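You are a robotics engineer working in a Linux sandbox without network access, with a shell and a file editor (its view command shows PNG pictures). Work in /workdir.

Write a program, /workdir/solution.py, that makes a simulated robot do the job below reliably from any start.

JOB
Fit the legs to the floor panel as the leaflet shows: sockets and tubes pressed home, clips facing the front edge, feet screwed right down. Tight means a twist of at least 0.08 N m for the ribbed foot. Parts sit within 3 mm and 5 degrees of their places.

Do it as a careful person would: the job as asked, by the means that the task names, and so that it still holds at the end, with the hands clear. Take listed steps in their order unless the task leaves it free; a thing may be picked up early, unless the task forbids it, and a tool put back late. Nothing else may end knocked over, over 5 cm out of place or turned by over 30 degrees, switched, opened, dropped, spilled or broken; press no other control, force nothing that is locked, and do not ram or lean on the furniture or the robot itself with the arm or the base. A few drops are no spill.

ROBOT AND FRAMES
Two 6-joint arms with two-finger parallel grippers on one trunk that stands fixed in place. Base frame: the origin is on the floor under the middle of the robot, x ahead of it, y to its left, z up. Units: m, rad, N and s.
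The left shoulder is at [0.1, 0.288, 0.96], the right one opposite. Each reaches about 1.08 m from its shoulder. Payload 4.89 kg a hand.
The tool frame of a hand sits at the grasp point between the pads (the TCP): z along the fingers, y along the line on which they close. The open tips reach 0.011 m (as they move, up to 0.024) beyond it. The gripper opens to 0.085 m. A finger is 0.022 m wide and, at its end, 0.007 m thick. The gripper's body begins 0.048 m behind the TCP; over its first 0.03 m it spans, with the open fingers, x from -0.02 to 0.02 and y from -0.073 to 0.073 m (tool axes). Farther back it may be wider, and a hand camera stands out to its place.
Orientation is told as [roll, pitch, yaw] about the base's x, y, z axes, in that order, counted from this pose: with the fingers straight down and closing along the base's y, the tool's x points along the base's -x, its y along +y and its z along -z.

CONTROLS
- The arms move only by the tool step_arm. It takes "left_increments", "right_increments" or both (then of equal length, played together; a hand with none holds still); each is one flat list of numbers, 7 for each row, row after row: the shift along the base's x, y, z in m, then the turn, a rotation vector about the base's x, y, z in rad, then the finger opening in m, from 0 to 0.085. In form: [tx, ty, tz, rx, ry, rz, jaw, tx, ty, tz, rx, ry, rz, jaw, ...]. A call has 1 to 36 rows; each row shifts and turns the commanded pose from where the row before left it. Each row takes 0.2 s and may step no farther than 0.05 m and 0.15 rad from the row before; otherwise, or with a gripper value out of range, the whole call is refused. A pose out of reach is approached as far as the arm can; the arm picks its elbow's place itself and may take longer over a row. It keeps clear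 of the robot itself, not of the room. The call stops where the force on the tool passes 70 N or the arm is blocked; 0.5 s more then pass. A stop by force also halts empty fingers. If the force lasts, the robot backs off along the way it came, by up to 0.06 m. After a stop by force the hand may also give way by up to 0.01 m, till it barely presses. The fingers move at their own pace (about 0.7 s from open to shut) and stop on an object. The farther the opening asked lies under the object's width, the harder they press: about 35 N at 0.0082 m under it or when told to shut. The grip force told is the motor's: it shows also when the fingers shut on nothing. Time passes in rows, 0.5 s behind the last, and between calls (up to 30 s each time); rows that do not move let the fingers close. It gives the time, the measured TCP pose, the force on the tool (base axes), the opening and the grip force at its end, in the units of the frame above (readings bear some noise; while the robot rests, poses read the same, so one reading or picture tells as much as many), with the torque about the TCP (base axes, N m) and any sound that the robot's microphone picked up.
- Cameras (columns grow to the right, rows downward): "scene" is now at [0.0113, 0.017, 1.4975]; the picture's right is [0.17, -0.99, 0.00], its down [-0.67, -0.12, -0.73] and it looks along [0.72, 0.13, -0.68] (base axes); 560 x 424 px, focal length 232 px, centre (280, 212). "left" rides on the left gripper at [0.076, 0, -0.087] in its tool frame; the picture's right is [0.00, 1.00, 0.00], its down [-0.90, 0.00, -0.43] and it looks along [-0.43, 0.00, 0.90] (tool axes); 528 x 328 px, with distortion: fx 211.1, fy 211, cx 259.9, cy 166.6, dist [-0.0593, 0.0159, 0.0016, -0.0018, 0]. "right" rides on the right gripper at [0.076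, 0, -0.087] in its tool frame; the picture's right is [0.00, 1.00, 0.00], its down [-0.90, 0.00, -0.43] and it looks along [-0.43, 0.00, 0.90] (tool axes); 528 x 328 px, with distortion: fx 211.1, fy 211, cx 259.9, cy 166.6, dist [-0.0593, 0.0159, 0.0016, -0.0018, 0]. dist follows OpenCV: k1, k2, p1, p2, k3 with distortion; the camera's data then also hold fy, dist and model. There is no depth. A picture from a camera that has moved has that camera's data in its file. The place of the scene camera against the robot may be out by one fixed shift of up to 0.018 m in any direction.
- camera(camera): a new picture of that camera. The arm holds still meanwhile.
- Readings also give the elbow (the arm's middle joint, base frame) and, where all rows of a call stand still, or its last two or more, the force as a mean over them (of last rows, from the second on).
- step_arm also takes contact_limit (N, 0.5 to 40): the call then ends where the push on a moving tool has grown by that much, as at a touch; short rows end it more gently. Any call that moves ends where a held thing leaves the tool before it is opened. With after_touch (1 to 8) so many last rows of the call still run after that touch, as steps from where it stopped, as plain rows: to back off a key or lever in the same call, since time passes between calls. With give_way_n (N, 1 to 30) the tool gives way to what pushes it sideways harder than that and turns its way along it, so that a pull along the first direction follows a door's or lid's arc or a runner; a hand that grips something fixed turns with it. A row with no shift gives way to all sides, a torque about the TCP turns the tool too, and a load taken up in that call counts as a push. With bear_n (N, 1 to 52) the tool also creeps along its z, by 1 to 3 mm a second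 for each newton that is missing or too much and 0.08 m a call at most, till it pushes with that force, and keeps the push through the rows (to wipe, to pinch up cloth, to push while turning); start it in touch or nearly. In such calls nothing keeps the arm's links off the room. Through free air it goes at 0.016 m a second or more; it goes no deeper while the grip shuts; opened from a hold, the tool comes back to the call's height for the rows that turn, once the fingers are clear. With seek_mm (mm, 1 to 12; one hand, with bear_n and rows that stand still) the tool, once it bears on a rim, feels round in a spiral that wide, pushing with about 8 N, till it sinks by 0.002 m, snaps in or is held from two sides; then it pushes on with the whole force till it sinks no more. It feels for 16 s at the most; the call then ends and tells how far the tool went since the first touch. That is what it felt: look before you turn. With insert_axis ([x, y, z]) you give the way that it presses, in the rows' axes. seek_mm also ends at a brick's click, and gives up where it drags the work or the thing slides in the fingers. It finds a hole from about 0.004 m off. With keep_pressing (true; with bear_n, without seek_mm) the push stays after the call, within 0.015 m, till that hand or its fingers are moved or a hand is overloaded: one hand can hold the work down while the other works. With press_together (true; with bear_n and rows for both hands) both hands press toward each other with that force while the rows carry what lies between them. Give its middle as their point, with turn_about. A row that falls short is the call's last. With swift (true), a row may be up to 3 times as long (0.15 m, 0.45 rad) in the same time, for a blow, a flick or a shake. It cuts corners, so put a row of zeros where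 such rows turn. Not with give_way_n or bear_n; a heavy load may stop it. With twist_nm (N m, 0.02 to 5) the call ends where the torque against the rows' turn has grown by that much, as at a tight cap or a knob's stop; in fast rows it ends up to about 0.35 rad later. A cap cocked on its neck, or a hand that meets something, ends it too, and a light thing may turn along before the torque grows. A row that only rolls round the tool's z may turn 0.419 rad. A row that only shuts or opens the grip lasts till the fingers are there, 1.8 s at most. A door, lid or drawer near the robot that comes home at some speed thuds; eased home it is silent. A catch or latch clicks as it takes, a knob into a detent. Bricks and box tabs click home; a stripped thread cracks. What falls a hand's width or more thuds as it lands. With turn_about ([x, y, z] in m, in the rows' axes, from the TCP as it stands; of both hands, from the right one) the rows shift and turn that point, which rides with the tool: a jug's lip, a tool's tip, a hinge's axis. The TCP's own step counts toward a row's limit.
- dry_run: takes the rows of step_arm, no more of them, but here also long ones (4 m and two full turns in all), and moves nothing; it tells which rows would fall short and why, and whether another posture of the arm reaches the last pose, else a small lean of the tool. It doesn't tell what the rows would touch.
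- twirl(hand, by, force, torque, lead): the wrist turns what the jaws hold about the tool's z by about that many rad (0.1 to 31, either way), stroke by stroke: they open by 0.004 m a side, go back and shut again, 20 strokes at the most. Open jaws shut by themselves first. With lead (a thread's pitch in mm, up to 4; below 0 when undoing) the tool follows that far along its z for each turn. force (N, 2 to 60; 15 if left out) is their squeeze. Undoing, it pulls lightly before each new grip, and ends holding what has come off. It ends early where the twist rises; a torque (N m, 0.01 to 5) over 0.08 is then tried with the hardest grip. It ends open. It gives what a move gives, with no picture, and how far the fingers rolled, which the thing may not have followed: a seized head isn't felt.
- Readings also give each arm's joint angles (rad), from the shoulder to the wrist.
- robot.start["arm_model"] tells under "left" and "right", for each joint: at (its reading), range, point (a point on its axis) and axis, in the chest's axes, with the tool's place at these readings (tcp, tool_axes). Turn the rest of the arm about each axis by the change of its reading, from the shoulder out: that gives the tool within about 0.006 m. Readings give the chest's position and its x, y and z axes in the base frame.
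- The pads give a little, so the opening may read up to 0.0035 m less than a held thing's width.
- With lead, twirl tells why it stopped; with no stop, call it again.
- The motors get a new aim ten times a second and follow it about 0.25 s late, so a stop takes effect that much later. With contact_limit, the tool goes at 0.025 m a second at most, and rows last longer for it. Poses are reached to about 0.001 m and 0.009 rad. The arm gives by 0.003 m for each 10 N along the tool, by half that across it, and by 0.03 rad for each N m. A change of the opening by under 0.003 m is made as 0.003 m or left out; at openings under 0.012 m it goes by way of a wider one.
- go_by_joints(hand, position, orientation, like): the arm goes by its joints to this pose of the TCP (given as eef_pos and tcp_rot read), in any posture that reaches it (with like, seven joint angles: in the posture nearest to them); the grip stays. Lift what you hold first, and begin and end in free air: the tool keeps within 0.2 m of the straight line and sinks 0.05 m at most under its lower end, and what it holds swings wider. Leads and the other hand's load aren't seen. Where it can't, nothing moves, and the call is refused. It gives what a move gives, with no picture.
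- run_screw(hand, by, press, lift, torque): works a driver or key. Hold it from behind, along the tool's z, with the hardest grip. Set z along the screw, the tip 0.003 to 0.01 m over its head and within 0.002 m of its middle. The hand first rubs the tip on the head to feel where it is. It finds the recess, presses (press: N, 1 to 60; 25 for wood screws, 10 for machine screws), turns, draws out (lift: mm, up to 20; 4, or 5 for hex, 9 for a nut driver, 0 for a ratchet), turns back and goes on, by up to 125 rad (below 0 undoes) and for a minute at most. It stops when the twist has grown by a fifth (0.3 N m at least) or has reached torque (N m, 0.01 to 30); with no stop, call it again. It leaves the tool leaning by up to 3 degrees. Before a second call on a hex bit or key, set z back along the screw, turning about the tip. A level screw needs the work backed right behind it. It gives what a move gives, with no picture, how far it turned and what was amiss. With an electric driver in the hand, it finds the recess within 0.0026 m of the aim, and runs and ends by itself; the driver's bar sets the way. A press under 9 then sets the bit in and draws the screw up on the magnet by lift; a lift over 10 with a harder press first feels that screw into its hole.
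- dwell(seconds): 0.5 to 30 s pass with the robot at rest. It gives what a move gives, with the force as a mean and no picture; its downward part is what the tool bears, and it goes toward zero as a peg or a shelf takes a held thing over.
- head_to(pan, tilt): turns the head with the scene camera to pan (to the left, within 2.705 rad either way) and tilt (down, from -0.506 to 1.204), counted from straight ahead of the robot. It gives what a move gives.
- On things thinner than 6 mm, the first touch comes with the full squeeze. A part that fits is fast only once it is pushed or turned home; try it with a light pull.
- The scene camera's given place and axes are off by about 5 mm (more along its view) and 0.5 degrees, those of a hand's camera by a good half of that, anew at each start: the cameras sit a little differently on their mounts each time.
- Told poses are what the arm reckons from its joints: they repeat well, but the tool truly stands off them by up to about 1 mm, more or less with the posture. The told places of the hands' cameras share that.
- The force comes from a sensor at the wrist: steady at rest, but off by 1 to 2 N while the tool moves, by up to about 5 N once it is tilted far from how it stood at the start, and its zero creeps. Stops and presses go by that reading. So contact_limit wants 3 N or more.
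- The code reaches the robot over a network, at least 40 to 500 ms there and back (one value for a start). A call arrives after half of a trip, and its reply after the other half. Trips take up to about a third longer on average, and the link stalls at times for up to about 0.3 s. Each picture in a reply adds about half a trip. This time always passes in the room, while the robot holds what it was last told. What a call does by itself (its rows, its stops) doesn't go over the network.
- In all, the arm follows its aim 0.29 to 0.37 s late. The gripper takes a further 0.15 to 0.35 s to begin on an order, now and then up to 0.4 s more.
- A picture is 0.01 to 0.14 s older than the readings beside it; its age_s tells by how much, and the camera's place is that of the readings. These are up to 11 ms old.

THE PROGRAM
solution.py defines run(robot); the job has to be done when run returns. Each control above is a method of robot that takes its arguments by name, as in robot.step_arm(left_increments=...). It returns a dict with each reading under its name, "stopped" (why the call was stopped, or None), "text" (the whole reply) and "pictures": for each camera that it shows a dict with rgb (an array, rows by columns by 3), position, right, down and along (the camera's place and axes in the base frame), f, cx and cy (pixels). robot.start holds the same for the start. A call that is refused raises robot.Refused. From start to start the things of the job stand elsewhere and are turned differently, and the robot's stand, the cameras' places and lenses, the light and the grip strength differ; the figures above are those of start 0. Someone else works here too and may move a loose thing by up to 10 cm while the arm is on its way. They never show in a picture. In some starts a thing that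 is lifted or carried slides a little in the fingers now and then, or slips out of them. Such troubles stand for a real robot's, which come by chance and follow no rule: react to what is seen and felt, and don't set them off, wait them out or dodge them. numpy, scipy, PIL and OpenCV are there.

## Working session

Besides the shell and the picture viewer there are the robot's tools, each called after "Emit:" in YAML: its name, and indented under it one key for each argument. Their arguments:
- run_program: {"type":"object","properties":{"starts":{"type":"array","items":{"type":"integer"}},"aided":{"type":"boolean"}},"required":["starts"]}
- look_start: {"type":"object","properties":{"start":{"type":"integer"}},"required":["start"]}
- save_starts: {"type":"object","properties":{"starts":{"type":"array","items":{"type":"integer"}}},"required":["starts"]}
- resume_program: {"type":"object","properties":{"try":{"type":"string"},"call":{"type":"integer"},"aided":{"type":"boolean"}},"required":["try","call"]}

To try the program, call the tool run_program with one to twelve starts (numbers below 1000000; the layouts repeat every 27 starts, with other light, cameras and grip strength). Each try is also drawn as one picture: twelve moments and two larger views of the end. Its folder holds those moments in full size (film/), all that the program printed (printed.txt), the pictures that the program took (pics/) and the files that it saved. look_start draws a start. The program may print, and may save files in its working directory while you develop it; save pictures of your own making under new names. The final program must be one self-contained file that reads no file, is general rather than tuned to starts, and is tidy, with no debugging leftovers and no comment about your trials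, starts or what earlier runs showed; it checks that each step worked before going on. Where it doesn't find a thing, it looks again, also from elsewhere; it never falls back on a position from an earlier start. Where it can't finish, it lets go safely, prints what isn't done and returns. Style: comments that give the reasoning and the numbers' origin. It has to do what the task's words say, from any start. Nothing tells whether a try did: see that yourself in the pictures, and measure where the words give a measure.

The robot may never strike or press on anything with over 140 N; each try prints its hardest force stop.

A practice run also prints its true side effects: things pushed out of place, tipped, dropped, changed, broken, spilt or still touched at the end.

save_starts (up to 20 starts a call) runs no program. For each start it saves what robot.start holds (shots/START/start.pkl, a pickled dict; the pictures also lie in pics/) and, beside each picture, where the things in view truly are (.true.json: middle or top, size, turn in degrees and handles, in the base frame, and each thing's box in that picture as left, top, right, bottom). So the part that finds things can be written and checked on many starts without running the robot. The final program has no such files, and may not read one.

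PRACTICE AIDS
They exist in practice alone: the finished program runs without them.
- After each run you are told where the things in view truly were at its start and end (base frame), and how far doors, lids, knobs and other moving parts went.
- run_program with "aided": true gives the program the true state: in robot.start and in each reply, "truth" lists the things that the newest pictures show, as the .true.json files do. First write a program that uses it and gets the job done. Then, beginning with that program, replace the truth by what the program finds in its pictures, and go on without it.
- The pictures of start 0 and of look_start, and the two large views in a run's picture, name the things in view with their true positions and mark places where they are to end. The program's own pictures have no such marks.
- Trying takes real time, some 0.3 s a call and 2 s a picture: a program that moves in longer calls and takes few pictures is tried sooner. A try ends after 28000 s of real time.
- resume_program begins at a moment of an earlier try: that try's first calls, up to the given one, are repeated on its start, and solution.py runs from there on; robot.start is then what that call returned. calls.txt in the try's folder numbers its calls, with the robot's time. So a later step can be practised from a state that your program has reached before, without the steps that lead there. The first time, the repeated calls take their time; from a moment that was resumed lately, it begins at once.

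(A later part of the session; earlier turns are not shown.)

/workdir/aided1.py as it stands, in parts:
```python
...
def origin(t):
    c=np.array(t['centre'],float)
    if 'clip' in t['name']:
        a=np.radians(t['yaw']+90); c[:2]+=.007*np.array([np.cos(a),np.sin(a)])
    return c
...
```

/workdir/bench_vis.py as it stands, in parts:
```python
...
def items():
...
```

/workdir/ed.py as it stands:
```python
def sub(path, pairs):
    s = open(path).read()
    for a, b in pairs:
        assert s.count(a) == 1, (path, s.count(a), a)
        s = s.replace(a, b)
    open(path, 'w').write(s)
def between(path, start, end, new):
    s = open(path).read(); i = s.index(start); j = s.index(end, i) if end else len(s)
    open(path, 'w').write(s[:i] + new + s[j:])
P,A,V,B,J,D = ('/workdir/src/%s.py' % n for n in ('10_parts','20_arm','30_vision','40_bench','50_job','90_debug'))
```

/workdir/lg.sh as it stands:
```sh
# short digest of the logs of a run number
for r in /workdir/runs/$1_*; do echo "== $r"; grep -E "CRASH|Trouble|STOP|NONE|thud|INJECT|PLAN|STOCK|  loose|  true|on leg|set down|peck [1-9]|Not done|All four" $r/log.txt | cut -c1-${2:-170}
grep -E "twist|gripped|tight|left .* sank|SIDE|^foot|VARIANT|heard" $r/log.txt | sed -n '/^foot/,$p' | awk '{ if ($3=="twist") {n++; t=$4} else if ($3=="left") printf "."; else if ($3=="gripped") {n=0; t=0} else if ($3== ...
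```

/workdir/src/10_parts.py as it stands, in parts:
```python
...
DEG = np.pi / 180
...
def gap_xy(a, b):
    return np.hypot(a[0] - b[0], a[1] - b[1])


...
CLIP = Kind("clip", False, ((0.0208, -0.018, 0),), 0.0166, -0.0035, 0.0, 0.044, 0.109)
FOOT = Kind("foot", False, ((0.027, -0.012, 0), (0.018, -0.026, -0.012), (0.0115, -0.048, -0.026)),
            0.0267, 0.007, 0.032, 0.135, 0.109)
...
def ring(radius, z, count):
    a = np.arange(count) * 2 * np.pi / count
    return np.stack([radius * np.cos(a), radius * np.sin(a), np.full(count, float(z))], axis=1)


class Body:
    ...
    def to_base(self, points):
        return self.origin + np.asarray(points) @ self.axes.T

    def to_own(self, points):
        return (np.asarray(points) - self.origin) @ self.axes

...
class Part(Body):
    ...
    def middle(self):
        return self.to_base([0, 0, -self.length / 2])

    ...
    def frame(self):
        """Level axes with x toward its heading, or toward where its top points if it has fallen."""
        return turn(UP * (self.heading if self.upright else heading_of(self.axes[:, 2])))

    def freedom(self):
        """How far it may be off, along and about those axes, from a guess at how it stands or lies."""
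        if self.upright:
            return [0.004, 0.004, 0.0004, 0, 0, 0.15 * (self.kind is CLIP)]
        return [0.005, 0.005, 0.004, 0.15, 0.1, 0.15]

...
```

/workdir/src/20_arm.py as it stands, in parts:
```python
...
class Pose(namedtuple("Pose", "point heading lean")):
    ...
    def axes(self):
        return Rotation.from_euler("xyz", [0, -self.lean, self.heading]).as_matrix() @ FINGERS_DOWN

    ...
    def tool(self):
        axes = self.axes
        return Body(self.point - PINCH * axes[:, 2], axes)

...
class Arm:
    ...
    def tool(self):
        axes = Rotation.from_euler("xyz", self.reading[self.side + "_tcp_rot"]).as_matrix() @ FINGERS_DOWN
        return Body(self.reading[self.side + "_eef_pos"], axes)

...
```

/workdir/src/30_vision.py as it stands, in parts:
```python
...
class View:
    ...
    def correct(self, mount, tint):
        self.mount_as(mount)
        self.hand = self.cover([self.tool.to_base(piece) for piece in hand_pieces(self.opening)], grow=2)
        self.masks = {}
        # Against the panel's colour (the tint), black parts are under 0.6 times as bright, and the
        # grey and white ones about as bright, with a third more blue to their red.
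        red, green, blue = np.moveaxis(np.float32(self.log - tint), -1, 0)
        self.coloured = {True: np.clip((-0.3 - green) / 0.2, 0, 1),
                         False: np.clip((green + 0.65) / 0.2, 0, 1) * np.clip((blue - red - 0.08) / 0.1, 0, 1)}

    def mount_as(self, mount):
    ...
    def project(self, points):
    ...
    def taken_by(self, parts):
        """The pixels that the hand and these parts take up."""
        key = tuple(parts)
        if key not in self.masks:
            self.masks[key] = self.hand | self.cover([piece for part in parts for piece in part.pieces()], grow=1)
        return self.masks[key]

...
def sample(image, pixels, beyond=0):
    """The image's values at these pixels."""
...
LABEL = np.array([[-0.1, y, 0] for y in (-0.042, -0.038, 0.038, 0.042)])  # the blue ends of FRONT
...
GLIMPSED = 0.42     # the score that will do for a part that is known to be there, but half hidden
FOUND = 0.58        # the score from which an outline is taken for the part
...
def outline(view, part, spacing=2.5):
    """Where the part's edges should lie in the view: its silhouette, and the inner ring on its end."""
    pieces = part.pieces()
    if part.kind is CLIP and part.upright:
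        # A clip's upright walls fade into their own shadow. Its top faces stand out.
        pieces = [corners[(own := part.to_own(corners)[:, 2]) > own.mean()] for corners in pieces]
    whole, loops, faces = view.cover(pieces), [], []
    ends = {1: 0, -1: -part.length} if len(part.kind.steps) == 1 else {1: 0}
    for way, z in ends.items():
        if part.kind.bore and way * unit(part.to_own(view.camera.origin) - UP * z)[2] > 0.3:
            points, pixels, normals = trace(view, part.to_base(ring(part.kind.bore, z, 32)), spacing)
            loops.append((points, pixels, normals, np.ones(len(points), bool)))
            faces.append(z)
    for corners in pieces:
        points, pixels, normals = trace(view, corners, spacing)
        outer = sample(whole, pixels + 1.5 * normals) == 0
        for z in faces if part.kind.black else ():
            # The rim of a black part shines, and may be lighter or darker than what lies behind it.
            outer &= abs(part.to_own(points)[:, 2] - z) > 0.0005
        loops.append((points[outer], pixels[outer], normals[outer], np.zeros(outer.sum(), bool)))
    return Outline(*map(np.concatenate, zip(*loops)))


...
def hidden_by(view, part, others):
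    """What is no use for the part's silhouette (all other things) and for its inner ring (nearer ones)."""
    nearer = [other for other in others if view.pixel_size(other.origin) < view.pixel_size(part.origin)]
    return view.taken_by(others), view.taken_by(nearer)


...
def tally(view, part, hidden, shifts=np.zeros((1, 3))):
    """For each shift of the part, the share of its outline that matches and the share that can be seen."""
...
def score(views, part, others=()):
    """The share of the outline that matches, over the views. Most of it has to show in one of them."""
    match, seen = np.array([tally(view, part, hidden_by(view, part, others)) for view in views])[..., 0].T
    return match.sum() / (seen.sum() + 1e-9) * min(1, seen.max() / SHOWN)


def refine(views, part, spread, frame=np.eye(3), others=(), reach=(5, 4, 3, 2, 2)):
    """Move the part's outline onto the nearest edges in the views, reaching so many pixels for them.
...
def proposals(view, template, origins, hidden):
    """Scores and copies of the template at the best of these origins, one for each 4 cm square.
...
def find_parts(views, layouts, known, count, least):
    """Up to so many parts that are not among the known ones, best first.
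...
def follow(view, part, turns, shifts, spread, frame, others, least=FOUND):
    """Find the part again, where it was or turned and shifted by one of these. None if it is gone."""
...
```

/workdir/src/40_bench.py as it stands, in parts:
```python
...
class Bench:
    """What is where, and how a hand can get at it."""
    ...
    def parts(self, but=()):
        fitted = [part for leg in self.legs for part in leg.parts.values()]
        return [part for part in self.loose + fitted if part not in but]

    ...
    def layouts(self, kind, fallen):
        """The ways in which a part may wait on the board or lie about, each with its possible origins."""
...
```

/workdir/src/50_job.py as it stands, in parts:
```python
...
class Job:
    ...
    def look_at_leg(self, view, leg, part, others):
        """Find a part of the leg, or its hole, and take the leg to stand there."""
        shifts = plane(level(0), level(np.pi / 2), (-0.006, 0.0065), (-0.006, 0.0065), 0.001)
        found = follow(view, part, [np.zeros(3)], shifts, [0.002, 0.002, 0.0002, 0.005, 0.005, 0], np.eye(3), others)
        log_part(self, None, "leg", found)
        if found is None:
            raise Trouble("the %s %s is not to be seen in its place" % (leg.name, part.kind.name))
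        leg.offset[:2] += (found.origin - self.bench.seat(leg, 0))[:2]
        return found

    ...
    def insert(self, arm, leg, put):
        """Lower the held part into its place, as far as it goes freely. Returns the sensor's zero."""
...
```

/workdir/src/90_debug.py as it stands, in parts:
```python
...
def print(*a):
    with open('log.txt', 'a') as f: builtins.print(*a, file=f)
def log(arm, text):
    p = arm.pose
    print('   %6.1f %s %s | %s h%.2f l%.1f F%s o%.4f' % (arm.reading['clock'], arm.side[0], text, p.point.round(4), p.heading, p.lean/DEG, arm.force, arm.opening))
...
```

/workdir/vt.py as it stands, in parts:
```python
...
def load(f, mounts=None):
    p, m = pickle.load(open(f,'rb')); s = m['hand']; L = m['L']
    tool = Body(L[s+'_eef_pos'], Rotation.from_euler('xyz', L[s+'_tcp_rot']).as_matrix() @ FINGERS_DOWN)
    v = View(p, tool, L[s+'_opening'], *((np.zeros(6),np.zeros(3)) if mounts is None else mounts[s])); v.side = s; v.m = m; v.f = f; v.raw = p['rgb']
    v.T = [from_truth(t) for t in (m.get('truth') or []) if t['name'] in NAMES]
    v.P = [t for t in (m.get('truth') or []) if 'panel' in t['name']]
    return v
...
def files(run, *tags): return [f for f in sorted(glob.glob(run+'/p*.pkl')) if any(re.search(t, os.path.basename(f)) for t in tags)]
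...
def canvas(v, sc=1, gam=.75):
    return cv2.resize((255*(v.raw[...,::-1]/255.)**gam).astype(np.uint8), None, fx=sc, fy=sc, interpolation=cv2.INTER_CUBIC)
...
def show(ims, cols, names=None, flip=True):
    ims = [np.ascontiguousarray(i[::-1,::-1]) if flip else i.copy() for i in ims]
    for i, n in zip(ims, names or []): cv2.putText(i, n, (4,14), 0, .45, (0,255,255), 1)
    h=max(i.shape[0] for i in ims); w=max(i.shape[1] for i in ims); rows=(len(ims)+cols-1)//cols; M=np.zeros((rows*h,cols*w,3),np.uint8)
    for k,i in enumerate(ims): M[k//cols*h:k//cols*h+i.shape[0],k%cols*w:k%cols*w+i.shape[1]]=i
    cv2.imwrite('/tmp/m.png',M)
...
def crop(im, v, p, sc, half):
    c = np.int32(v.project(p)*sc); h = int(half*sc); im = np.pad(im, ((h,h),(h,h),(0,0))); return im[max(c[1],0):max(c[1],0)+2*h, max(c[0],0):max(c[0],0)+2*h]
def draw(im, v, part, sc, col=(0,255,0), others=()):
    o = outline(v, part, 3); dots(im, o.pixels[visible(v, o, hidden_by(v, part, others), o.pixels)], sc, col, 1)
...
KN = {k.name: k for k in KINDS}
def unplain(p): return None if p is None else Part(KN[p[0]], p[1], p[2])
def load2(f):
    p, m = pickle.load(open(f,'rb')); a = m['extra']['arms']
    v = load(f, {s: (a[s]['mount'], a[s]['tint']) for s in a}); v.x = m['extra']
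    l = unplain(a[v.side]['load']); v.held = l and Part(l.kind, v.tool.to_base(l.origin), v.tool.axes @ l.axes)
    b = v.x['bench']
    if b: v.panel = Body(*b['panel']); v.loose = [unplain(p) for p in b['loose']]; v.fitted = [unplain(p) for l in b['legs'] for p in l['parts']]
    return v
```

```bash
cd /workdir && sh lg.sh 042 190 | grep -v "loose clip.*tilt 0.0" | grep -v "on leg .* clip 0.[56]"
```

```text
== /workdir/runs/042_start0
   STOCK p015 missing [] [0.97 0.93 0.91 0.84 0.91 0.89 0.89 0.89 0.97 0.96 0.95 0.95 0.97 0.97] cpu 24
   INJECTED drop [0.889, 0.3041, 0.7962] None None
      [call 67 155.9 STOP the held thing left the tool (injected)]
Trouble: the socket slipped out of the fingers
      p025 on leg rear left socket 0.95 h28.0 yaw -180.0 err [ 0.2 -0.5  0.1] tilt 0.0/0
   STOCK p025 missing [] [] cpu 25
   INJECTED drop [0.8862, 0.0331, 0.8677] None None
      [call 150 312.2 STOP the held thing left the tool (injected)]
Trouble: the tube slipped out of the fingers
      p037 on leg rear right tube 0.94 h111.2 yaw -180.0 err [-0.2 -1.3  0.3] tilt 0.0/0
   STOCK p037 missing [] [] cpu 27
      p044 near [0.19 0.29 0.96] NONE
Trouble: the clip is no longer where it was
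      p050 on leg front right clip 0.13 h44.0 yaw -6.9 err [-159.5  217.    43.1] tilt 0.0/0 dyaw -21.9
      p050 on leg front right tube 0.80 h110.9 yaw -180.0 err [-0.2 -0.5  1. ] tilt 0.0/0
   STOCK p050 missing [] [0.98] cpu 120
   INJECTED drop [0.7503, 0.0351, 0.8881] None None
      [call 304 617.8 STOP the held thing left the tool (injected)]
Trouble: the clip slipped out of the fingers
   STOCK p058 missing [] [] cpu 122
All four legs are fitted.
 | B:...P.S........P.S.PS(14:-0.01 F)B:.(5:0.47 T).E:.PS.....(1:0.43 T) | B:P.S.P......[side]S(4:0.66 T).B:P.SP.SP....[side]SP(10:0.51 T)[side]S
== /workdir/runs/042_start6
   STOCK p015 missing [] [0.9  0.9  0.89 0.86 0.92 0.9  0.86 0.84 0.95 0.95 0.92 0.91 0.96 0.93] cpu 26
   INJECTED drop [0.7496, 0.3044, 0.8136] None None
      [call 111 227.0 STOP the held thing left the tool (injected)]
Trouble: the socket slipped out of the fingers
      p029 on leg front left socket 0.94 h28.0 yaw 180.0 err [ 0.8 -0.4  0.4] tilt 0.0/0
   STOCK p029 missing [] [] cpu 28
   INJECTED drop [0.9137, -0.0732, 0.8837] None None
      [call 147 297.9 STOP the held thing left the tool (injected)]
Trouble: the tube slipped out of the fingers
      p036 on leg rear right tube 0.02 h109.0 yaw 180.0 err [-24.1 104.9  21.4] tilt 0.0/0
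      p036 on leg rear right socket 0.95 h26.5 yaw 180.0 err [ 1.8 -1.1 -0.1] tilt 0.0/0
   STOCK p036 missing [] [0.96] cpu 34
   INJECTED drop [0.8883, -0.1481, 0.9763] None None
      [call 289 543.1 STOP the held thing left the tool (injected)]
Trouble: the clip slipped out of the fingers
      p051 on leg front right clip 0.18 h43.8 yaw 0.2 err [-185.8  241.1   43.1] tilt 0.0/0 dyaw 0.2
      p051 on leg front right tube 0.79 h110.3 yaw 180.0 err [ 0.3 -0.5  0.7] tilt 0.0/0
   STOCK p051 missing [] [0.94] cpu 124
      p065 leg [0.57 0.57 1.  ] NONE
Trouble: the rear left foot is not to be seen in its place
      p071 on leg rear left foot 0.88 h134.7 yaw 180.0 err [ 1.  -0.8 -0.9] tilt 0.0/0
   STOCK p071 missing [] [] cpu 129
   INJECTED drop [0.7512, 0.034, 0.9947] None None
      [call 527 1142.8 STOP the held thing left the tool (injected)]
Trouble: the foot slipped out of the fingers
      p079 on leg front right foot 0.14 h133.9 yaw 180.0 err [ -0.3  70.8 107.3] tilt 0.0/66
   STOCK p079 missing [] [0.73] cpu 167
      loose foot [ 0.751 -0.038  0.771] err [ 0.2 -1.4 -0.6] tilt 65.2/66
      true ribbed foot [0.751, -0.037, 0.772] tilt 66 yaw 34.0
   PLAN right cost 3.5 jaw 0.074 take [ 0.765 -0.046  0.779] h-29 l-35 put [0.751 0.034 0.915] h23 l30  cpu 167
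All four legs are fitted.
 | E:..PS...........(19:0.78 T).E:.P.S.....E:.(8:0.84 T) |  | B:P.........[side]S(7:0.79 T).B:P.SP.SP.......[side]SP(7:-0.02 F)[side]S(9:0.73 T)
== /workdir/runs/042_start9
   STOCK p015 missing [] [0.96 0.91 0.9  0.79 0.92 0.89 0.88 0.86 0.98 0.96 0.96 0.94 0.96 0.95] cpu 25
   INJECTED drop [0.8871, 0.3552, 0.8143] None None
      [call 65 152.0 STOP the held thing left the tool (injected)]
Trouble: the socket slipped out of the fingers
      p025 on leg rear left socket 0.96 h27.9 yaw 179.9 err [-0.8  1.4  0.5] tilt 0.0/0
   STOCK p025 missing [] [] cpu 26
      [call 91 203.3 STOP stopped in row 4 (left hand): the held thing left the tool; the commanded pose is now the measured one]
   INJECTED drop [0.8723, 0.4831, 0.959] None None
      [call 228 435.6 STOP the held thing left the tool (injected)]
Trouble: the tube slipped out of the fingers
      p042 on leg front left tube 0.09 h111.0 yaw 179.9 err [-142.2    0.4    1.6] tilt 0.0/0
      p042 on leg front left socket 0.93 h26.9 yaw 179.9 err [-1.4  0.6  0.6] tilt 0.0/0
   STOCK p042 missing [] [0.95] cpu 34
   INJECTED drop [0.7824, 0.081, 0.9766] thud None
      [call 280 534.5 STOP the held thing left the tool (injected)]
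Trouble: the clip slipped out of the fingers
      p051 on leg front right clip 0.14 h44.0 yaw 7.4 err [-162.7  139.6   37.4] tilt 0.0/169 dyaw 7.5
      p051 on leg front right tube 0.86 h110.5 yaw 179.9 err [-1.   1.2  1.1] tilt 0.0/0
   STOCK p051 missing [] [0.8] cpu 128
      true plinth clip [0.905, -0.054, 0.761] tilt 169 yaw -82.0
    638.6 r peck 1 touched True depth 5.4 [-0.2 -0.2  1.3] | [0.7466 0.0848 0.892 ] h3.11 l-6.2 F[ 0.  -0.5  2. ] o0.0415
      p055 on leg front right clip 0.13 h44.0 yaw 8.6 err [  0.3  -0.3 -75.8] tilt 0.0/167 dyaw 8.7
Trouble: the front right clip is not to be seen in its place
      p061 on leg front right clip 0.21 h43.7 yaw -0.1 err [ -1.2   0.8 -76.2] tilt 0.0/167 dyaw 0.0
      p061 on leg front right tube 0.62 h112.7 yaw 179.9 err [-1.2  0.6  3.3] tilt 0.0/0
   STOCK p061 missing [] [0.66] cpu 219
      loose clip [0.713 0.192 0.802] err [-35.  106.9 -78.3] tilt 90.2/167 dyaw -89.1
      true plinth clip [0.742, 0.085, 0.874] tilt 167 yaw 90.0
   PLAN left cost -0.8 jaw 0.054 take [0.725 0.192 0.802] h-1 l-30 put [0.808 0.216 0.807] h-155 l-30 laid 90 cpu 220
   PLAN left cost -0.8 jaw 0.054 take [0.726 0.195 0.804] h-0 l-30 put [0.808 0.216 0.806] h-155 l-30 laid 91 cpu 221
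Trouble: the jaws missed the clip
      p069 on leg front right clip 0.18 h43.7 yaw 2.3 err [ -0.4   0.5 -76.1] tilt 0.0/167 dyaw 2.4
      p069 on leg front right tube 0.61 h112.8 yaw 179.9 err [-1.1  0.8  3.4] tilt 0.0/0
   STOCK p069 missing [] [0.66] cpu 388
      loose clip [0.713 0.192 0.803] err [-34.7 107.2 -77.8] tilt 90.8/167 dyaw -75.6
      true plinth clip [0.742, 0.085, 0.874] tilt 167 yaw 90.0
   PLAN left cost -0.8 jaw 0.054 take [0.725 0.192 0.803] h-1 l-30 put [0.808 0.216 0.807] h-155 l-30 laid 91 cpu 389
   PLAN left cost -0.8 jaw 0.054 take [0.726 0.196 0.807] h0 l-30 put [0.808 0.216 0.807] h-155 l-30 laid 91 cpu 391
Trouble: the jaws missed the clip
      p077 on leg front right clip 0.21 h43.6 yaw 1.9 err [ -0.8   1.4 -76.2] tilt 0.0/167 dyaw 2.0
      p077 on leg front right tube 0.60 h113.0 yaw 179.9 err [-1.2  0.8  3.6] tilt 0.0/0
   STOCK p077 missing [] [0.65] cpu 548
      loose clip [0.713 0.191 0.802] err [-35.1 106.3 -78.1] tilt 89.9/167 dyaw -93.0
      true plinth clip [0.742, 0.085, 0.874] tilt 167 yaw 90.0
   PLAN left cost -0.8 jaw 0.054 take [0.725 0.191 0.802] h-1 l-30 put [0.808 0.216 0.807] h-155 l-30 laid 90 cpu 549
   PLAN left cost -0.8 jaw 0.054 take [0.726 0.194 0.8  ] h0 l-30 put [0.808 0.216 0.807] h-155 l-30 laid 90 cpu 551
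Trouble: the jaws missed the clip
      p085 on leg front right clip 0.19 h43.7 yaw 0.4 err [ -0.5   0.8 -76.1] tilt 0.0/167 dyaw 0.5
      p085 on leg front right tube 0.61 h112.8 yaw 179.9 err [-1.1  0.8  3.4] tilt 0.0/0
   STOCK p085 missing [] [0.67] cpu 655
      loose clip [0.713 0.191 0.803] err [-35.1 106.3 -77.6] tilt 90.3/167 dyaw -88.0
      true plinth clip [0.742, 0.085, 0.874] tilt 167 yaw 90.0
   PLAN left cost -0.8 jaw 0.054 take [0.725 0.191 0.803] h-2 l-30 put [0.808 0.216 0.807] h-155 l-30 laid 90 cpu 656
   PLAN left cost -0.8 jaw 0.054 take [0.726 0.195 0.805] h0 l-30 put [0.808 0.216 0.807] h-155 l-30 laid 91 cpu 657
Trouble: the jaws missed the clip
      p093 on leg front left clip 0.14 h43.8 yaw 84.3 err [  0.7 271.9 -76. ] tilt 0.0/167 dyaw 84.4
      p093 on leg front left tube 0.82 h110.4 yaw 179.9 err [-1.1  0.8  1. ] tilt 0.0/0
   STOCK p093 missing [] [0.67] cpu 741
      loose clip [0.713 0.192 0.802] err [-34.5 107.1 -78.1] tilt 91.0/167 dyaw -64.1
      true plinth clip [0.742, 0.085, 0.874] tilt 167 yaw 90.0
   PLAN left cost -0.8 jaw 0.054 take [0.726 0.192 0.802] h-0 l-30 put [0.808 0.216 0.807] h-155 l-30 laid 91 cpu 742
   PLAN left cost -0.8 jaw 0.054 take [0.726 0.196 0.806] h0 l-30 put [0.808 0.216 0.807] h-155 l-30 laid 91 cpu 743
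Trouble: the jaws missed the clip
      p101 on leg front left clip 0.13 h43.9 yaw 86.9 err [  0.3 270.6 -75.9] tilt 0.0/167 dyaw 87.0
      p101 on leg front left tube 0.82 h110.5 yaw 179.9 err [-1.1  0.8  1.2] tilt 0.0/0
   STOCK p101 missing [] [0.62] cpu 827
      loose clip [0.714 0.193 0.803] err [-34.1 108.1 -77.1] tilt 91.4/167 dyaw -56.5
      true plinth clip [0.742, 0.085, 0.874] tilt 167 yaw 90.0
   PLAN left cost -0.8 jaw 0.054 take [0.726 0.193 0.803] h0 l-30 put [0.808 0.216 0.807] h-155 l-30 laid 91 cpu 828
   PLAN left cost -0.8 jaw 0.054 take [0.726 0.196 0.806] h0 l-30 put [0.808 0.216 0.807] h-155 l-30 laid 91 cpu 828
   PLAN left cost -0.8 jaw 0.054 take [0.726 0.196 0.81 ] h0 l-30 put [0.808 0.216 0.807] h-155 l-30 laid 91 cpu 829
Trouble: the jaws missed the clip
      p110 on leg front left clip 0.13 h43.8 yaw 85.8 err [  0.2 270.5 -76. ] tilt 0.0/167 dyaw 85.9
      p110 on leg front left tube 0.82 h110.4 yaw 179.9 err [-1.3  0.9  1.1] tilt 0.0/0
   STOCK p110 missing [] [0.64] cpu 926
      loose clip [0.713 0.193 0.802] err [-34.5 107.6 -78.7] tilt 90.9/167 dyaw -59.2
      true plinth clip [0.742, 0.085, 0.874] tilt 167 yaw 90.0
   PLAN left cost -0.8 jaw 0.054 take [0.726 0.193 0.802] h-0 l-30 put [0.808 0.216 0.806] h-155 l-30 laid 91 cpu 927
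   PLAN left cost -0.8 jaw 0.054 take [0.726 0.196 0.807] h0 l-30 put [0.808 0.216 0.807] h-155 l-30 laid 91 cpu 928
Trouble: the jaws missed the clip
      p118 on leg front left clip 0.14 h43.7 yaw 83.6 err [  0.4 271.5 -76.1] tilt 0.0/167 dyaw 83.7
      p118 on leg front left tube 0.82 h110.5 yaw 179.9 err [-1.2  0.9  1.1] tilt 0.0/0
   STOCK p118 missing [] [0.63] cpu 1046
      loose clip [0.713 0.193 0.802] err [-34.5 107.5 -78.4] tilt 91.3/167 dyaw -48.9
      true plinth clip [0.742, 0.085, 0.874] tilt 167 yaw 90.0
   PLAN left cost -0.8 jaw 0.054 take [0.726 0.193 0.802] h0 l-30 put [0.808 0.216 0.806] h-155 l-30 laid 91 cpu 1048
   PLAN left cost -0.8 jaw 0.054 take [0.726 0.196 0.806] h0 l-30 put [0.808 0.216 0.807] h-155 l-30 laid 91 cpu 1048
Trouble: the jaws missed the clip
      p126 on leg front left clip 0.13 h44.0 yaw 84.7 err [  0.4 270.3 -75.8] tilt 0.0/167 dyaw 84.8
      p126 on leg front left tube 0.82 h110.4 yaw 179.9 err [-1.1  0.8  1.1] tilt 0.0/0
   STOCK p126 missing [] [0.67] cpu 1140
      loose clip [0.713 0.191 0.803] err [-34.5 106.2 -77.7] tilt 90.4/167 dyaw -84.7
      true plinth clip [0.742, 0.085, 0.874] tilt 167 yaw 90.0
   INJECTED drop [0.8895, 0.3551, 0.9366] None None
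      [call 680 1677.2 STOP the held thing left the tool (injected)]
Trouble: the foot slipped out of the fingers
      p139 on leg rear left foot 0.82 h150.9 yaw 179.9 err [-0.5  1.  -0.4] tilt 0.0/0
   STOCK p139 missing [] [0.65] cpu 1231
      loose clip [0.713 0.192 0.802] err [-35.  107.3 -75.8] tilt 90.9/170 dyaw -76.0
      true plinth clip [0.742, 0.085, 0.872] tilt 170 yaw 92.0
Not done: the front right leg's clip, foot; the front left leg's clip, foot
 | B:P...........[side]SP(2:0.01 F)[side]SP(8:0.00 F)[side]S(1:0.51 T)..B:.P.SP.S....(7:0.67 T)
```

```bash
cd /workdir && cat vt.py && ls runs/042_start9 | sed -n 40,64p | tr '\n' ' ' && grep -E "p05[2-4]|p06[23]" runs/042_start9/log.txt | cut -c1-200
```

```text
# offline vision test helpers
import pickle, glob, re, numpy as np, cv2, os, sys
src = ''.join(open('/workdir/src/'+f).read() for f in ('10_parts.py','20_arm.py','30_vision.py'))
exec(compile(src,'allsrc','exec'), globals())
open('/tmp/allsrc.py','w').write(src)
NAMES = {'leg socket': SOCKET, 'leg tube': TUBE, 'plinth clip': CLIP, 'ribbed foot': FOOT}
def from_truth(t):
    kind = NAMES[t['name']]; c = np.array(t['centre'], float); h = np.radians(t['yaw']) - np.pi/2
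    R = turn(UP*h) if kind is CLIP else np.eye(3)
    if t['tilt'] > 8: R = turn(np.array([0, np.radians(t['tilt']), 0]))
    if kind is CLIP: o = c - R @ [.007, 0, -.004]
    else: o = c + R @ [0, 0, -kind.steps[-1][1]/2]
    if t['tilt'] <= 8 and kind is not CLIP: o[2] = t['foot_top_z'][1]
    p = Part(kind, o, R); p.t = t; return p
def load(f, mounts=None):
    p, m = pickle.load(open(f,'rb')); s = m['hand']; L = m['L']
    tool = Body(L[s+'_eef_pos'], Rotation.from_euler('xyz', L[s+'_tcp_rot']).as_matrix() @ FINGERS_DOWN)
    v = View(p, tool, L[s+'_opening'], *((np.zeros(6),np.zeros(3)) if mounts is None else mounts[s])); v.side = s; v.m = m; v.f = f; v.raw = p['rgb']
    v.T = [from_truth(t) for t in (m.get('truth') or []) if t['name'] in NAMES]
    v.P = [t for t in (m.get('truth') or []) if 'panel' in t['name']]
    return v
RUNS = sorted(glob.glob('/workdir/runs/035_*')) + sorted(glob.glob('/workdir/runs/025_*'))
def files(run, *tags): return [f for f in sorted(glob.glob(run+'/p*.pkl')) if any(re.search(t, os.path.basename(f)) for t in tags)]
def y0_of(run): return .22 if int(run.split('start')[1]) % 27 in (9,15,17,19,26) else .17
def canvas(v, sc=1, gam=.75):
    return cv2.resize((255*(v.raw[...,::-1]/255.)**gam).astype(np.uint8), None, fx=sc, fy=sc, interpolation=cv2.INTER_CUBIC)
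def dots(im, px, sc, col, r=1):
    for u in np.reshape(px,(-1,2)): cv2.circle(im, tuple(np.int32(((u+.5)*sc-.5)*16)), int(r*16), col, -1, cv2.LINE_AA, 4)
def edge(im, mask, sc, col):
    m = cv2.resize(mask, None, fx=sc, fy=sc, interpolation=cv2.INTER_NEAREST); im[(m>0)&(cv2.erode(m,np.ones((3,3),np.uint8))==0)] = col
def show(ims, cols, names=None, flip=True):
    ims = [np.ascontiguousarray(i[::-1,::-1]) if flip else i.copy() for i in ims]
    for i, n in zip(ims, names or []): cv2.putText(i, n, (4,14), 0, .45, (0,255,255), 1)
    h=max(i.shape[0] for i in ims); w=max(i.shape[1] for i in ims); rows=(len(ims)+cols-1)//cols; M=np.zeros((rows*h,cols*w,3),np.uint8)
    for k,i in enumerate(ims): M[k//cols*h:k//cols*h+i.shape[0],k%cols*w:k%cols*w+i.shape[1]]=i
    cv2.imwrite('/tmp/m.png',M)
def nm(f): return f.split('start')[1].replace('.pkl','')
CAL = pickle.load(open('/tmp/cal.pkl','rb')) if os.path.exists('/tmp/cal.pkl') else {}
def crop(im, v, p, sc, half):
    c = np.int32(v.project(p)*sc); h = int(half*sc); im = np.pad(im, ((h,h),(h,h),(0,0))); return im[max(c[1],0):max(c[1],0)+2*h, max(c[0],0):max(c[0],0)+2*h]
def draw(im, v, part, sc, col=(0,255,0), others=()):
    o = outline(v, part, 3); dots(im, o.pixels[visible(v, o, hidden_by(v, part, others), o.pixels)], sc, col, 1)
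def ground(panel, xy):
    own = np.column_stack([xy, np.zeros(len(xy))]); z = np.full(len(xy), BOARD[0,2])
    for box in (BOARD, PANEL): z[((xy > box[0,:2]) & (xy < box[1,:2])).all(1)] = box[1,2]
    return z
def layouts(panel, kind, box, fallen):
    xy = np.array(list(product(np.arange(box[0], box[1], .003), np.arange(box[2], box[3], .003)))); out = []
    for roll, pitch in (RESTS[kind] if fallen else [(0,0)]):
        for h in range(0, 360 if kind is CLIP or pitch % 180 else 1, 15):
            if kind is TUBE and h >= 180: continue
            t = Part(kind, [0,0,0], Rotation.from_euler('xyz', [roll, pitch, h], degrees=True).as_matrix())
            z = ground(panel, xy) - t.skin()[:,2].min() if fallen else np.full(len(xy), kind.stock)
            out.append((t, panel.to_base(np.column_stack([xy, z]))))
    return out
KN = {k.name: k for k in KINDS}
def unplain(p): return None if p is None else Part(KN[p[0]], p[1], p[2])
def load2(f):
    p, m = pickle.load(open(f,'rb')); a = m['extra']['arms']
    v = load(f, {s: (a[s]['mount'], a[s]['tint']) for s in a}); v.x = m['extra']
    l = unplain(a[v.side]['load']); v.held = l and Part(l.kind, v.tool.to_base(l.origin), v.tool.axes @ l.axes)
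    b = v.x['bench']
    if b: v.panel = Body(*b['panel']); v.loose = [unplain(p) for p in b['loose']]; v.fitted = [unplain(p) for l in b['legs'] for p in l['parts']]
    return v
p036_tube_near.pkl p037_survey.pkl p038_survey.pkl p039_survey.pkl p040_survey.pkl p041_survey.pkl p042_survey.pkl p043_tube_near.pkl p044_tube_held.pkl p045_clip_near.pkl p046_survey.pkl p047_survey.pkl p048_survey.pkl p049_survey.pkl p050_survey.pkl p051_survey.pkl p052_clip_near.pkl p053_clip_held.pkl p054_clip_held.pkl p055_final.pkl p056_survey.pkl p057_survey.pkl p058_survey.pkl p059_survey.pkl p060_survey.pkl       p052 near [0.68 0.68 1.  ] clip [ 0.8953 -0.0546  0.7696] err [-15.6  -0.6  -6.7] tilt 0.0/169 dyaw -172.5
      p053 held [0.57 0.58 0.89] clip [0.7095 0.086  0.962 ] err [ 4.4  1.  -6.3] tilt 1.1/169 dyaw 3.0
      p053 leg [0.8  0.8  0.67] tube [0.7478 0.0853 0.8787] err [-2.2  0.3 -0.3] tilt 0.0/0
      p054 held [0.42 0.66 0.85] clip [0.7089 0.0873 0.9685] err [1.1 1.3 2.3] tilt 6.1/178 dyaw -0.4
      p054 leg [0.83 0.83 0.68] tube [0.7475 0.0855 0.8787] err [-2.5  0.5 -0.3] tilt 0.0/0
      p062 near [0.76 0.82 1.  ] clip [0.7225 0.1948 0.8045] err [-34.2 109.9 -75.8] tilt 91.1/167 dyaw 53.8
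      p063 near [0.77 0.81 1.  ] clip [0.7224 0.1959 0.8074] err [-34.3 110.9 -72.9] tilt 91.1/167 dyaw 68.4
```

```bash
cd /workdir && cat > /tmp/a1.py <<'EOF'
import sys; sys.path.insert(0,'/workdir')
from vt import *
R='/workdir/runs/042_start9/'
ims=[]; names=[]
vs=[load2(f) for f in sorted(glob.glob(R+'p0*.pkl')) if 46<=int(os.path.basename(f)[1:4])<=63]
byn={int(os.path.basename(v.f)[1:4]):v for v in vs}
wrong=[p for p in byn[52].loose if p.kind is CLIP and p.origin[1]<0.1][0]
for n in (48,49,50,52):
    v=byn[n]; sc=4 if n<52 else 2; im=canvas(v,sc); draw(im,v,wrong,sc); ims.append(crop(im,v,wrong.origin,sc,140//sc)); names.append(str(n))
ph=[p for p in byn[62].loose if p.kind is CLIP and p.origin[1]<0.3][0]
for n in (56,58,61,62):
    v=byn[n]; sc=4 if n<62 else 2; im=canvas(v,sc); draw(im,v,ph,sc); ims.append(crop(im,v,ph.origin,sc,140//sc)); names.append(str(n))
    print(n, score([v],ph), tally(v,ph,hidden_by(v,ph,[])))
show(ims,4,names)
EOF
./py /tmp/a1.py
```

```text
56 0.7102583664236997 (array([0.5591436]), array([0.78723973]))
58 0.7278866116656315 (array([0.72788661]), array([1.]))
61 0.8041544940759399 (array([0.80415449]), array([1.]))
62 0.5025100662013855 (array([0.50251007]), array([1.]))
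```

View /tmp/m.png

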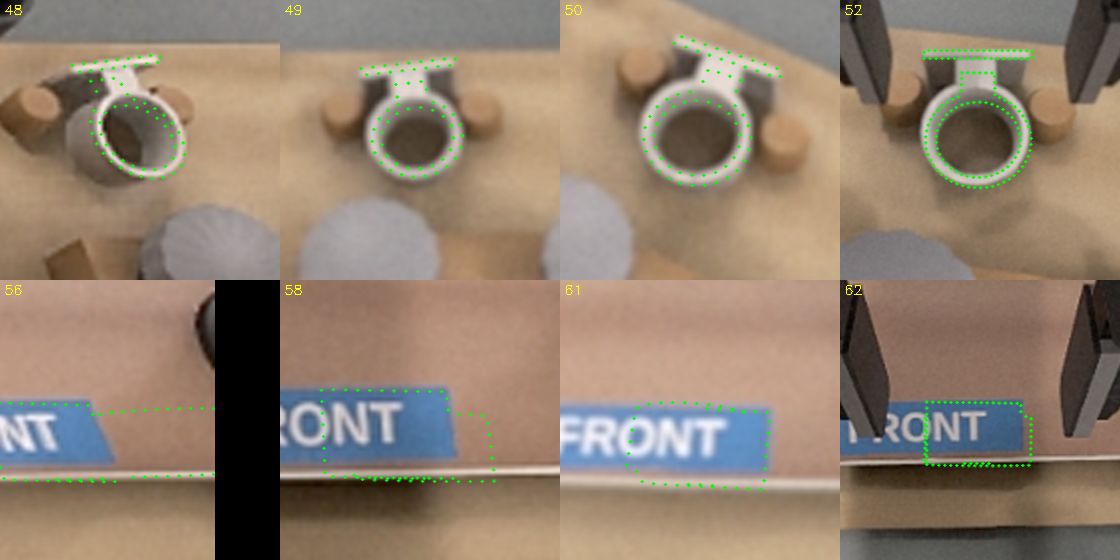

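```bash
cd /workdir && cat > /tmp/a2.py <<'EOF'
import sys; sys.path.insert(0,'/workdir')
from vt import *
import collections
S=collections.defaultdict(list)
for f in glob.glob('/workdir/runs/03[7-9]_*/log.txt')+glob.glob('/workdir/runs/04*/log.txt'):
    run=os.path.dirname(f)
    for l in open(f):
        m=re.match(r'\s+p(\d+) (near|held|leg) \[\s*([\d.]+)\s+([\d.]+)\s+([\d.]+)\s*\] (\w+)',l)
        if m: S[m[2],m[6]].append(max(float(m[3]),float(m[4])))
for k,v in sorted(S.items()): print(k,len(v),np.round(np.percentile(v,[0,2,10,50,100]),2))
# colours
for run in sorted(glob.glob('/workdir/runs/037_*'))+sorted(glob.glob('/workdir/runs/042_*')):
    fs=files(run,'clip_near'); v0=load2(fs[0]); out=[]
    for f in files(run,'survey')[1:4]:
        v=load(f,{s:(a['mount'],a['tint']) for s,a in v0.x['arms'].items()})
        t=v0.x['arms'][v.side]['tint']; d=lambda pts: np.median((sample(v.log,v.project(pts))-t)@[-1,0,1])
        out.append(d(v0.panel.to_base(LABEL)))
    v=v0; t=v.x['arms'][v.side]['tint']; d=lambda pts: np.percentile((sample(v.log,v.project(pts))-t)@[-1,0,1],[50,100])
    c=min((p for p in v.loose if p.kind is CLIP),key=lambda p:gap_xy(p.origin,v.tool.origin))
    v=load2(files(run,'foot_near')[0]); t=v.x['arms'][v.side]['tint']
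    ft=min((p for p in v.loose if p.kind is FOOT),key=lambda p:gap_xy(p.origin,v.tool.origin)); df=d(ft.to_base(ring(.02,0,16)))
    v=v0; t=v.x['arms'][v.side]['tint']
    print(run[-11:],'label',np.round(out,2),'clip',d(c.to_base(ring(.0187,0,16))).round(2),'foot',df.round(2))
EOF
./py /tmp/a2.py
```

```text
('held', 'clip') 30 [0.58 0.63 0.86 0.9  0.94]
('held', 'foot') 59 [0.55 0.57 0.66 0.78 0.88]
('held', 'socket') 60 [0.82 0.88 0.91 0.96 1.  ]
('held', 'tube') 61 [0.7  0.82 0.87 0.94 1.  ]
('leg', 'NONE') 1 [0.57 0.57 0.57 0.57 0.57]
('leg', 'foot') 77 [0.63 0.65 0.69 0.75 0.89]
('leg', 'hole') 60 [0.91 0.91 0.94 0.98 1.  ]
('leg', 'socket') 61 [0.87 0.88 0.92 0.95 0.99]
('leg', 'tube') 89 [0.72 0.73 0.75 0.87 0.97]
('near', 'NONE') 2 [0.29 0.29 0.3  0.33 0.37]
('near', 'clip') 50 [0.68 0.78 0.81 0.96 0.98]
('near', 'foot') 59 [0.78 0.8  0.82 0.86 0.93]
('near', 'socket') 65 [0.83 0.83 0.86 0.92 0.99]
('near', 'tube') 63 [0.79 0.79 0.82 0.91 0.97]
037_start19 label [1.26 1.31 1.31] clip [0.35 0.36] foot [0.41 0.42]
037_start20 label [1.3  1.3  1.32] clip [0.36 0.37] foot [0.41 0.43]
037_start21 label [1.27 1.29 1.3 ] clip [0.34 0.36] foot [0.41 0.43]
037_start22 label [1.3  1.3  1.32] clip [0.36 0.36] foot [0.41 0.42]
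037_start23 label [1.28 1.3  1.32] clip [0.35 0.36] foot [0.38 0.38]
037_start24 label [1.29 1.31 1.32] clip [0.34 0.36] foot [0.42 0.42]
037_start25 label [1.28 1.28 1.31] clip [0.35 0.37] foot [0.4  0.41]
037_start26 label [1.25 1.31 1.33] clip [0.36 0.37] foot [0.41 0.43]
/042_start0 label [1.27 1.3  1.29] clip [-0.07  0.31] foot [0.4  0.41]
/042_start6 label [1.25 1.28 1.29] clip [0.37 0.38] foot [0.4  0.41]
/042_start9 label [1.28 1.29 1.29] clip [0.34 0.35] foot [0.4  0.41]
```

```bash
cd /workdir && ./py - <<'EOF'
from ed import *
sub(V,[("""        # Against the panel's colour (the tint), black parts are under 0.6 times as bright, and the
        # grey and white ones about as bright, with a third more blue to their red.
        red, green, blue = np.moveaxis(np.float32(self.log - tint), -1, 0)
        self.coloured = {True: np.clip((-0.3 - green) / 0.2, 0, 1),
                         False: np.clip((green + 0.65) / 0.2, 0, 1) * np.clip((blue - red - 0.08) / 0.1, 0, 1)}
""","""        # Against the panel's colour (the tint), black parts are under 0.6 times as bright. The grey and
        # white ones are about as bright, with 1.5 times the blue to their red; the label has 3.7 times.
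        red, green, blue = np.moveaxis(np.float32(self.log - tint), -1, 0)
        grey = np.clip((0.32 - abs(blue - red - 0.4)) / 0.1, 0, 1)
        self.coloured = {True: np.clip((-0.3 - green) / 0.2, 0, 1), False: np.clip((green + 0.65) / 0.2, 0, 1) * grey}
"""),
("""    if part.kind is CLIP and part.upright:
        # A clip's upright walls fade into their own shadow. Its top faces stand out.
        pieces = [corners[(own := part.to_own(corners)[:, 2]) > own.mean()] for corners in pieces]
""","""    if part.kind is CLIP and abs(part.axes[2, 2]) > 0.9:
        # Either way up, a clip's walls fade into their own shadow. Its top faces stand out.
        heights = [part.to_own(corners)[:, 2] * part.axes[2, 2] for corners in pieces]
        pieces = [corners[z > z.mean()] for corners, z in zip(pieces, heights)]
""")])
sub(J,[("""        found = follow(view, part, [np.zeros(3)], shifts, [0.002, 0.002, 0.0002, 0.005, 0.005, 0], np.eye(3), others)
""","""        found = follow(view, part, [np.zeros(3)], shifts, [0.002, 0.002, 0.0002, 0.005, 0.005, 0], np.eye(3), others,
                       GLIMPSED if part.kind is FOOT else FOUND)
""")])
EOF
cat > /workdir/vb.py <<'EOF'
# offline: vision + bench
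from vt import *
exec(compile(open('/workdir/src/40_bench.py').read(),'bench','exec'), globals())
def pics(run, a, b): return [load2(f) for f in sorted(glob.glob('/workdir/runs/%s/p*.pkl' % run)) if a <= int(os.path.basename(f)[1:4]) <= b]
def bench_of(v):
    x = v.x['bench']; b = Bench(v.panel); b.loose = list(v.loose); b.boxes = list(x['boxes'])
    for leg, l in zip(b.legs, x['legs']):
        leg.offset = l['offset']; leg.done = l['done']; leg.parts = {KN[p[0]]: unplain(p) for p in l['parts']}
    return b
def say(p): return '%s %s tilt %.0f' % (p.kind.name, p.middle.round(3), p.tilt/DEG)
EOF
cat > /tmp/a3.py <<'EOF'
import sys,time; sys.path.insert(0,'/workdir')
from vb import *
vs=pics('042_start9',46,51); b=bench_of(vs[0])
for name,L in (('up',b.layouts(CLIP,False)),('all',b.layouts(CLIP,False)+b.layouts(CLIP,True))):
    t=time.time(); f=find_parts(vs,L,b.parts(),2,.3); print(name,[say(p) for p in f],np.round(find_parts.info,2),time.time()-t); find_parts.info.clear()
v=pics('042_start9',52,52)[0]; p=f[0]; p=refine([v],p,p.freedom(),p.frame()); print(say(p),score([v],p))
EOF
./py /tmp/a3.py
```

```text
up ['clip [ 0.894 -0.056  0.761] tilt 0', 'clip [0.97  0.134 0.761] tilt 0'] [0.8  0.42] 11.262353420257568
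all ['clip [ 0.894 -0.056  0.761] tilt 0', 'clip [0.975 0.497 0.765] tilt 89'] [0.8  0.51] 87.21644282341003
clip [ 0.895 -0.055  0.761] tilt 0 0.6763474943468996
```

```bash
cd /workdir && cat > /tmp/a4.py <<'EOF'
import sys,time; sys.path.insert(0,'/workdir')
from vb import *
vs=pics('042_start9',46,51); b=bench_of(vs[0]); K=b.parts()
L=[(t,o[np.hypot(o[:,0]-.9,o[:,1]+.055)<.05]) for t,o in b.layouts(CLIP,False)+b.layouts(CLIP,True)]
G=[g for v in vs for l in L for g in proposals(v,*l,v.taken_by(K))]
G.sort(key=lambda g:-g[0])
R=[(score(vs,p,K),m,p) for m,p in G[:80]]; R.sort(key=lambda r:-r[0])
ims=[]
for s,m,p in R[:16]:
    q=refine(vs,p,p.freedom(),p.frame(),K); print('%.2f %.2f'%(s,m),say(p),'h%.0f'%(p.heading/DEG),'->',say(q),'%.2f'%score(vs,q,K))
inv=[(m,p) for m,p in G if p.tilt>2.5][:5]
for m,p in inv:
    q=refine(vs,p,p.freedom(),p.frame(),K); print('inv %.2f %.2f'%(score(vs,p,K),m),say(p),'h%.0f'%(p.heading/DEG),'->',say(q),'%.2f'%score(vs,q,K))
m,p=inv[0]; q=refine(vs,p,p.freedom(),p.frame(),K)
for v in vs[2:]:
    im=canvas(v,4); draw(im,v,p,4,(0,0,255),K); draw(im,v,q,4,(0,255,0),K); ims.append(crop(im,v,p.origin,4,35))
show(ims,4)
EOF
./py /tmp/a4.py
```

```text
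0.73 0.78 clip [ 0.894 -0.055  0.761] tilt 0 h15 -> clip [ 0.894 -0.056  0.761] tilt 0 0.80
0.73 0.69 clip [ 0.894 -0.055  0.761] tilt 0 h15 -> clip [ 0.894 -0.056  0.761] tilt 0 0.80
0.72 0.72 clip [ 0.894 -0.056  0.761] tilt 0 h15 -> clip [ 0.894 -0.056  0.761] tilt 0 0.80
0.72 0.69 clip [ 0.894 -0.056  0.761] tilt 0 h15 -> clip [ 0.894 -0.056  0.761] tilt 0 0.80
0.72 0.75 clip [ 0.894 -0.055  0.761] tilt 0 h0 -> clip [ 0.894 -0.056  0.761] tilt 0 0.80
0.72 0.68 clip [ 0.894 -0.055  0.761] tilt 0 h0 -> clip [ 0.894 -0.056  0.761] tilt 0 0.80
0.71 0.72 clip [ 0.894 -0.056  0.761] tilt 0 h30 -> clip [ 0.895 -0.056  0.761] tilt 0 0.75
0.71 0.72 clip [ 0.894 -0.056  0.761] tilt 0 h-15 -> clip [ 0.894 -0.056  0.761] tilt 0 0.73
0.70 0.74 clip [ 0.894 -0.055  0.761] tilt 0 h-15 -> clip [ 0.894 -0.056  0.761] tilt 0 0.73
0.70 0.77 clip [ 0.894 -0.055  0.761] tilt 0 h60 -> clip [ 0.894 -0.056  0.761] tilt 0 0.73
0.70 0.73 clip [ 0.894 -0.056  0.761] tilt 0 h60 -> clip [ 0.894 -0.056  0.761] tilt 0 0.75
0.70 0.67 clip [ 0.894 -0.056  0.761] tilt 0 h60 -> clip [ 0.894 -0.056  0.761] tilt 0 0.75
0.70 0.75 clip [ 0.894 -0.055  0.761] tilt 0 h30 -> clip [ 0.895 -0.056  0.761] tilt 0 0.76
0.69 0.70 clip [ 0.894 -0.056  0.761] tilt 0 h45 -> clip [ 0.894 -0.056  0.761] tilt 0 0.73
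0.69 0.70 clip [ 0.894 -0.056  0.761] tilt 0 h75 -> clip [ 0.895 -0.055  0.761] tilt 0 0.72
0.69 0.67 clip [ 0.894 -0.056  0.761] tilt 0 h90 -> clip [ 0.895 -0.056  0.761] tilt 0 0.74
inv 0.46 0.72 clip [ 0.889 -0.055  0.777] tilt 169 h-165 -> clip [ 0.893 -0.055  0.772] tilt 163 0.48
inv 0.43 0.71 clip [ 0.89  -0.056  0.777] tilt 169 h-120 -> clip [ 0.893 -0.055  0.771] tilt 165 0.49
inv 0.45 0.70 clip [ 0.885 -0.059  0.777] tilt 169 h90 -> clip [ 0.886 -0.06   0.776] tilt 168 0.50
inv 0.47 0.70 clip [ 0.883 -0.057  0.777] tilt 169 h30 -> clip [ 0.884 -0.06   0.777] tilt 167 0.50
inv 0.41 0.69 clip [ 0.886 -0.057  0.777] tilt 169 h150 -> clip [ 0.886 -0.055  0.777] tilt 175 0.47
```

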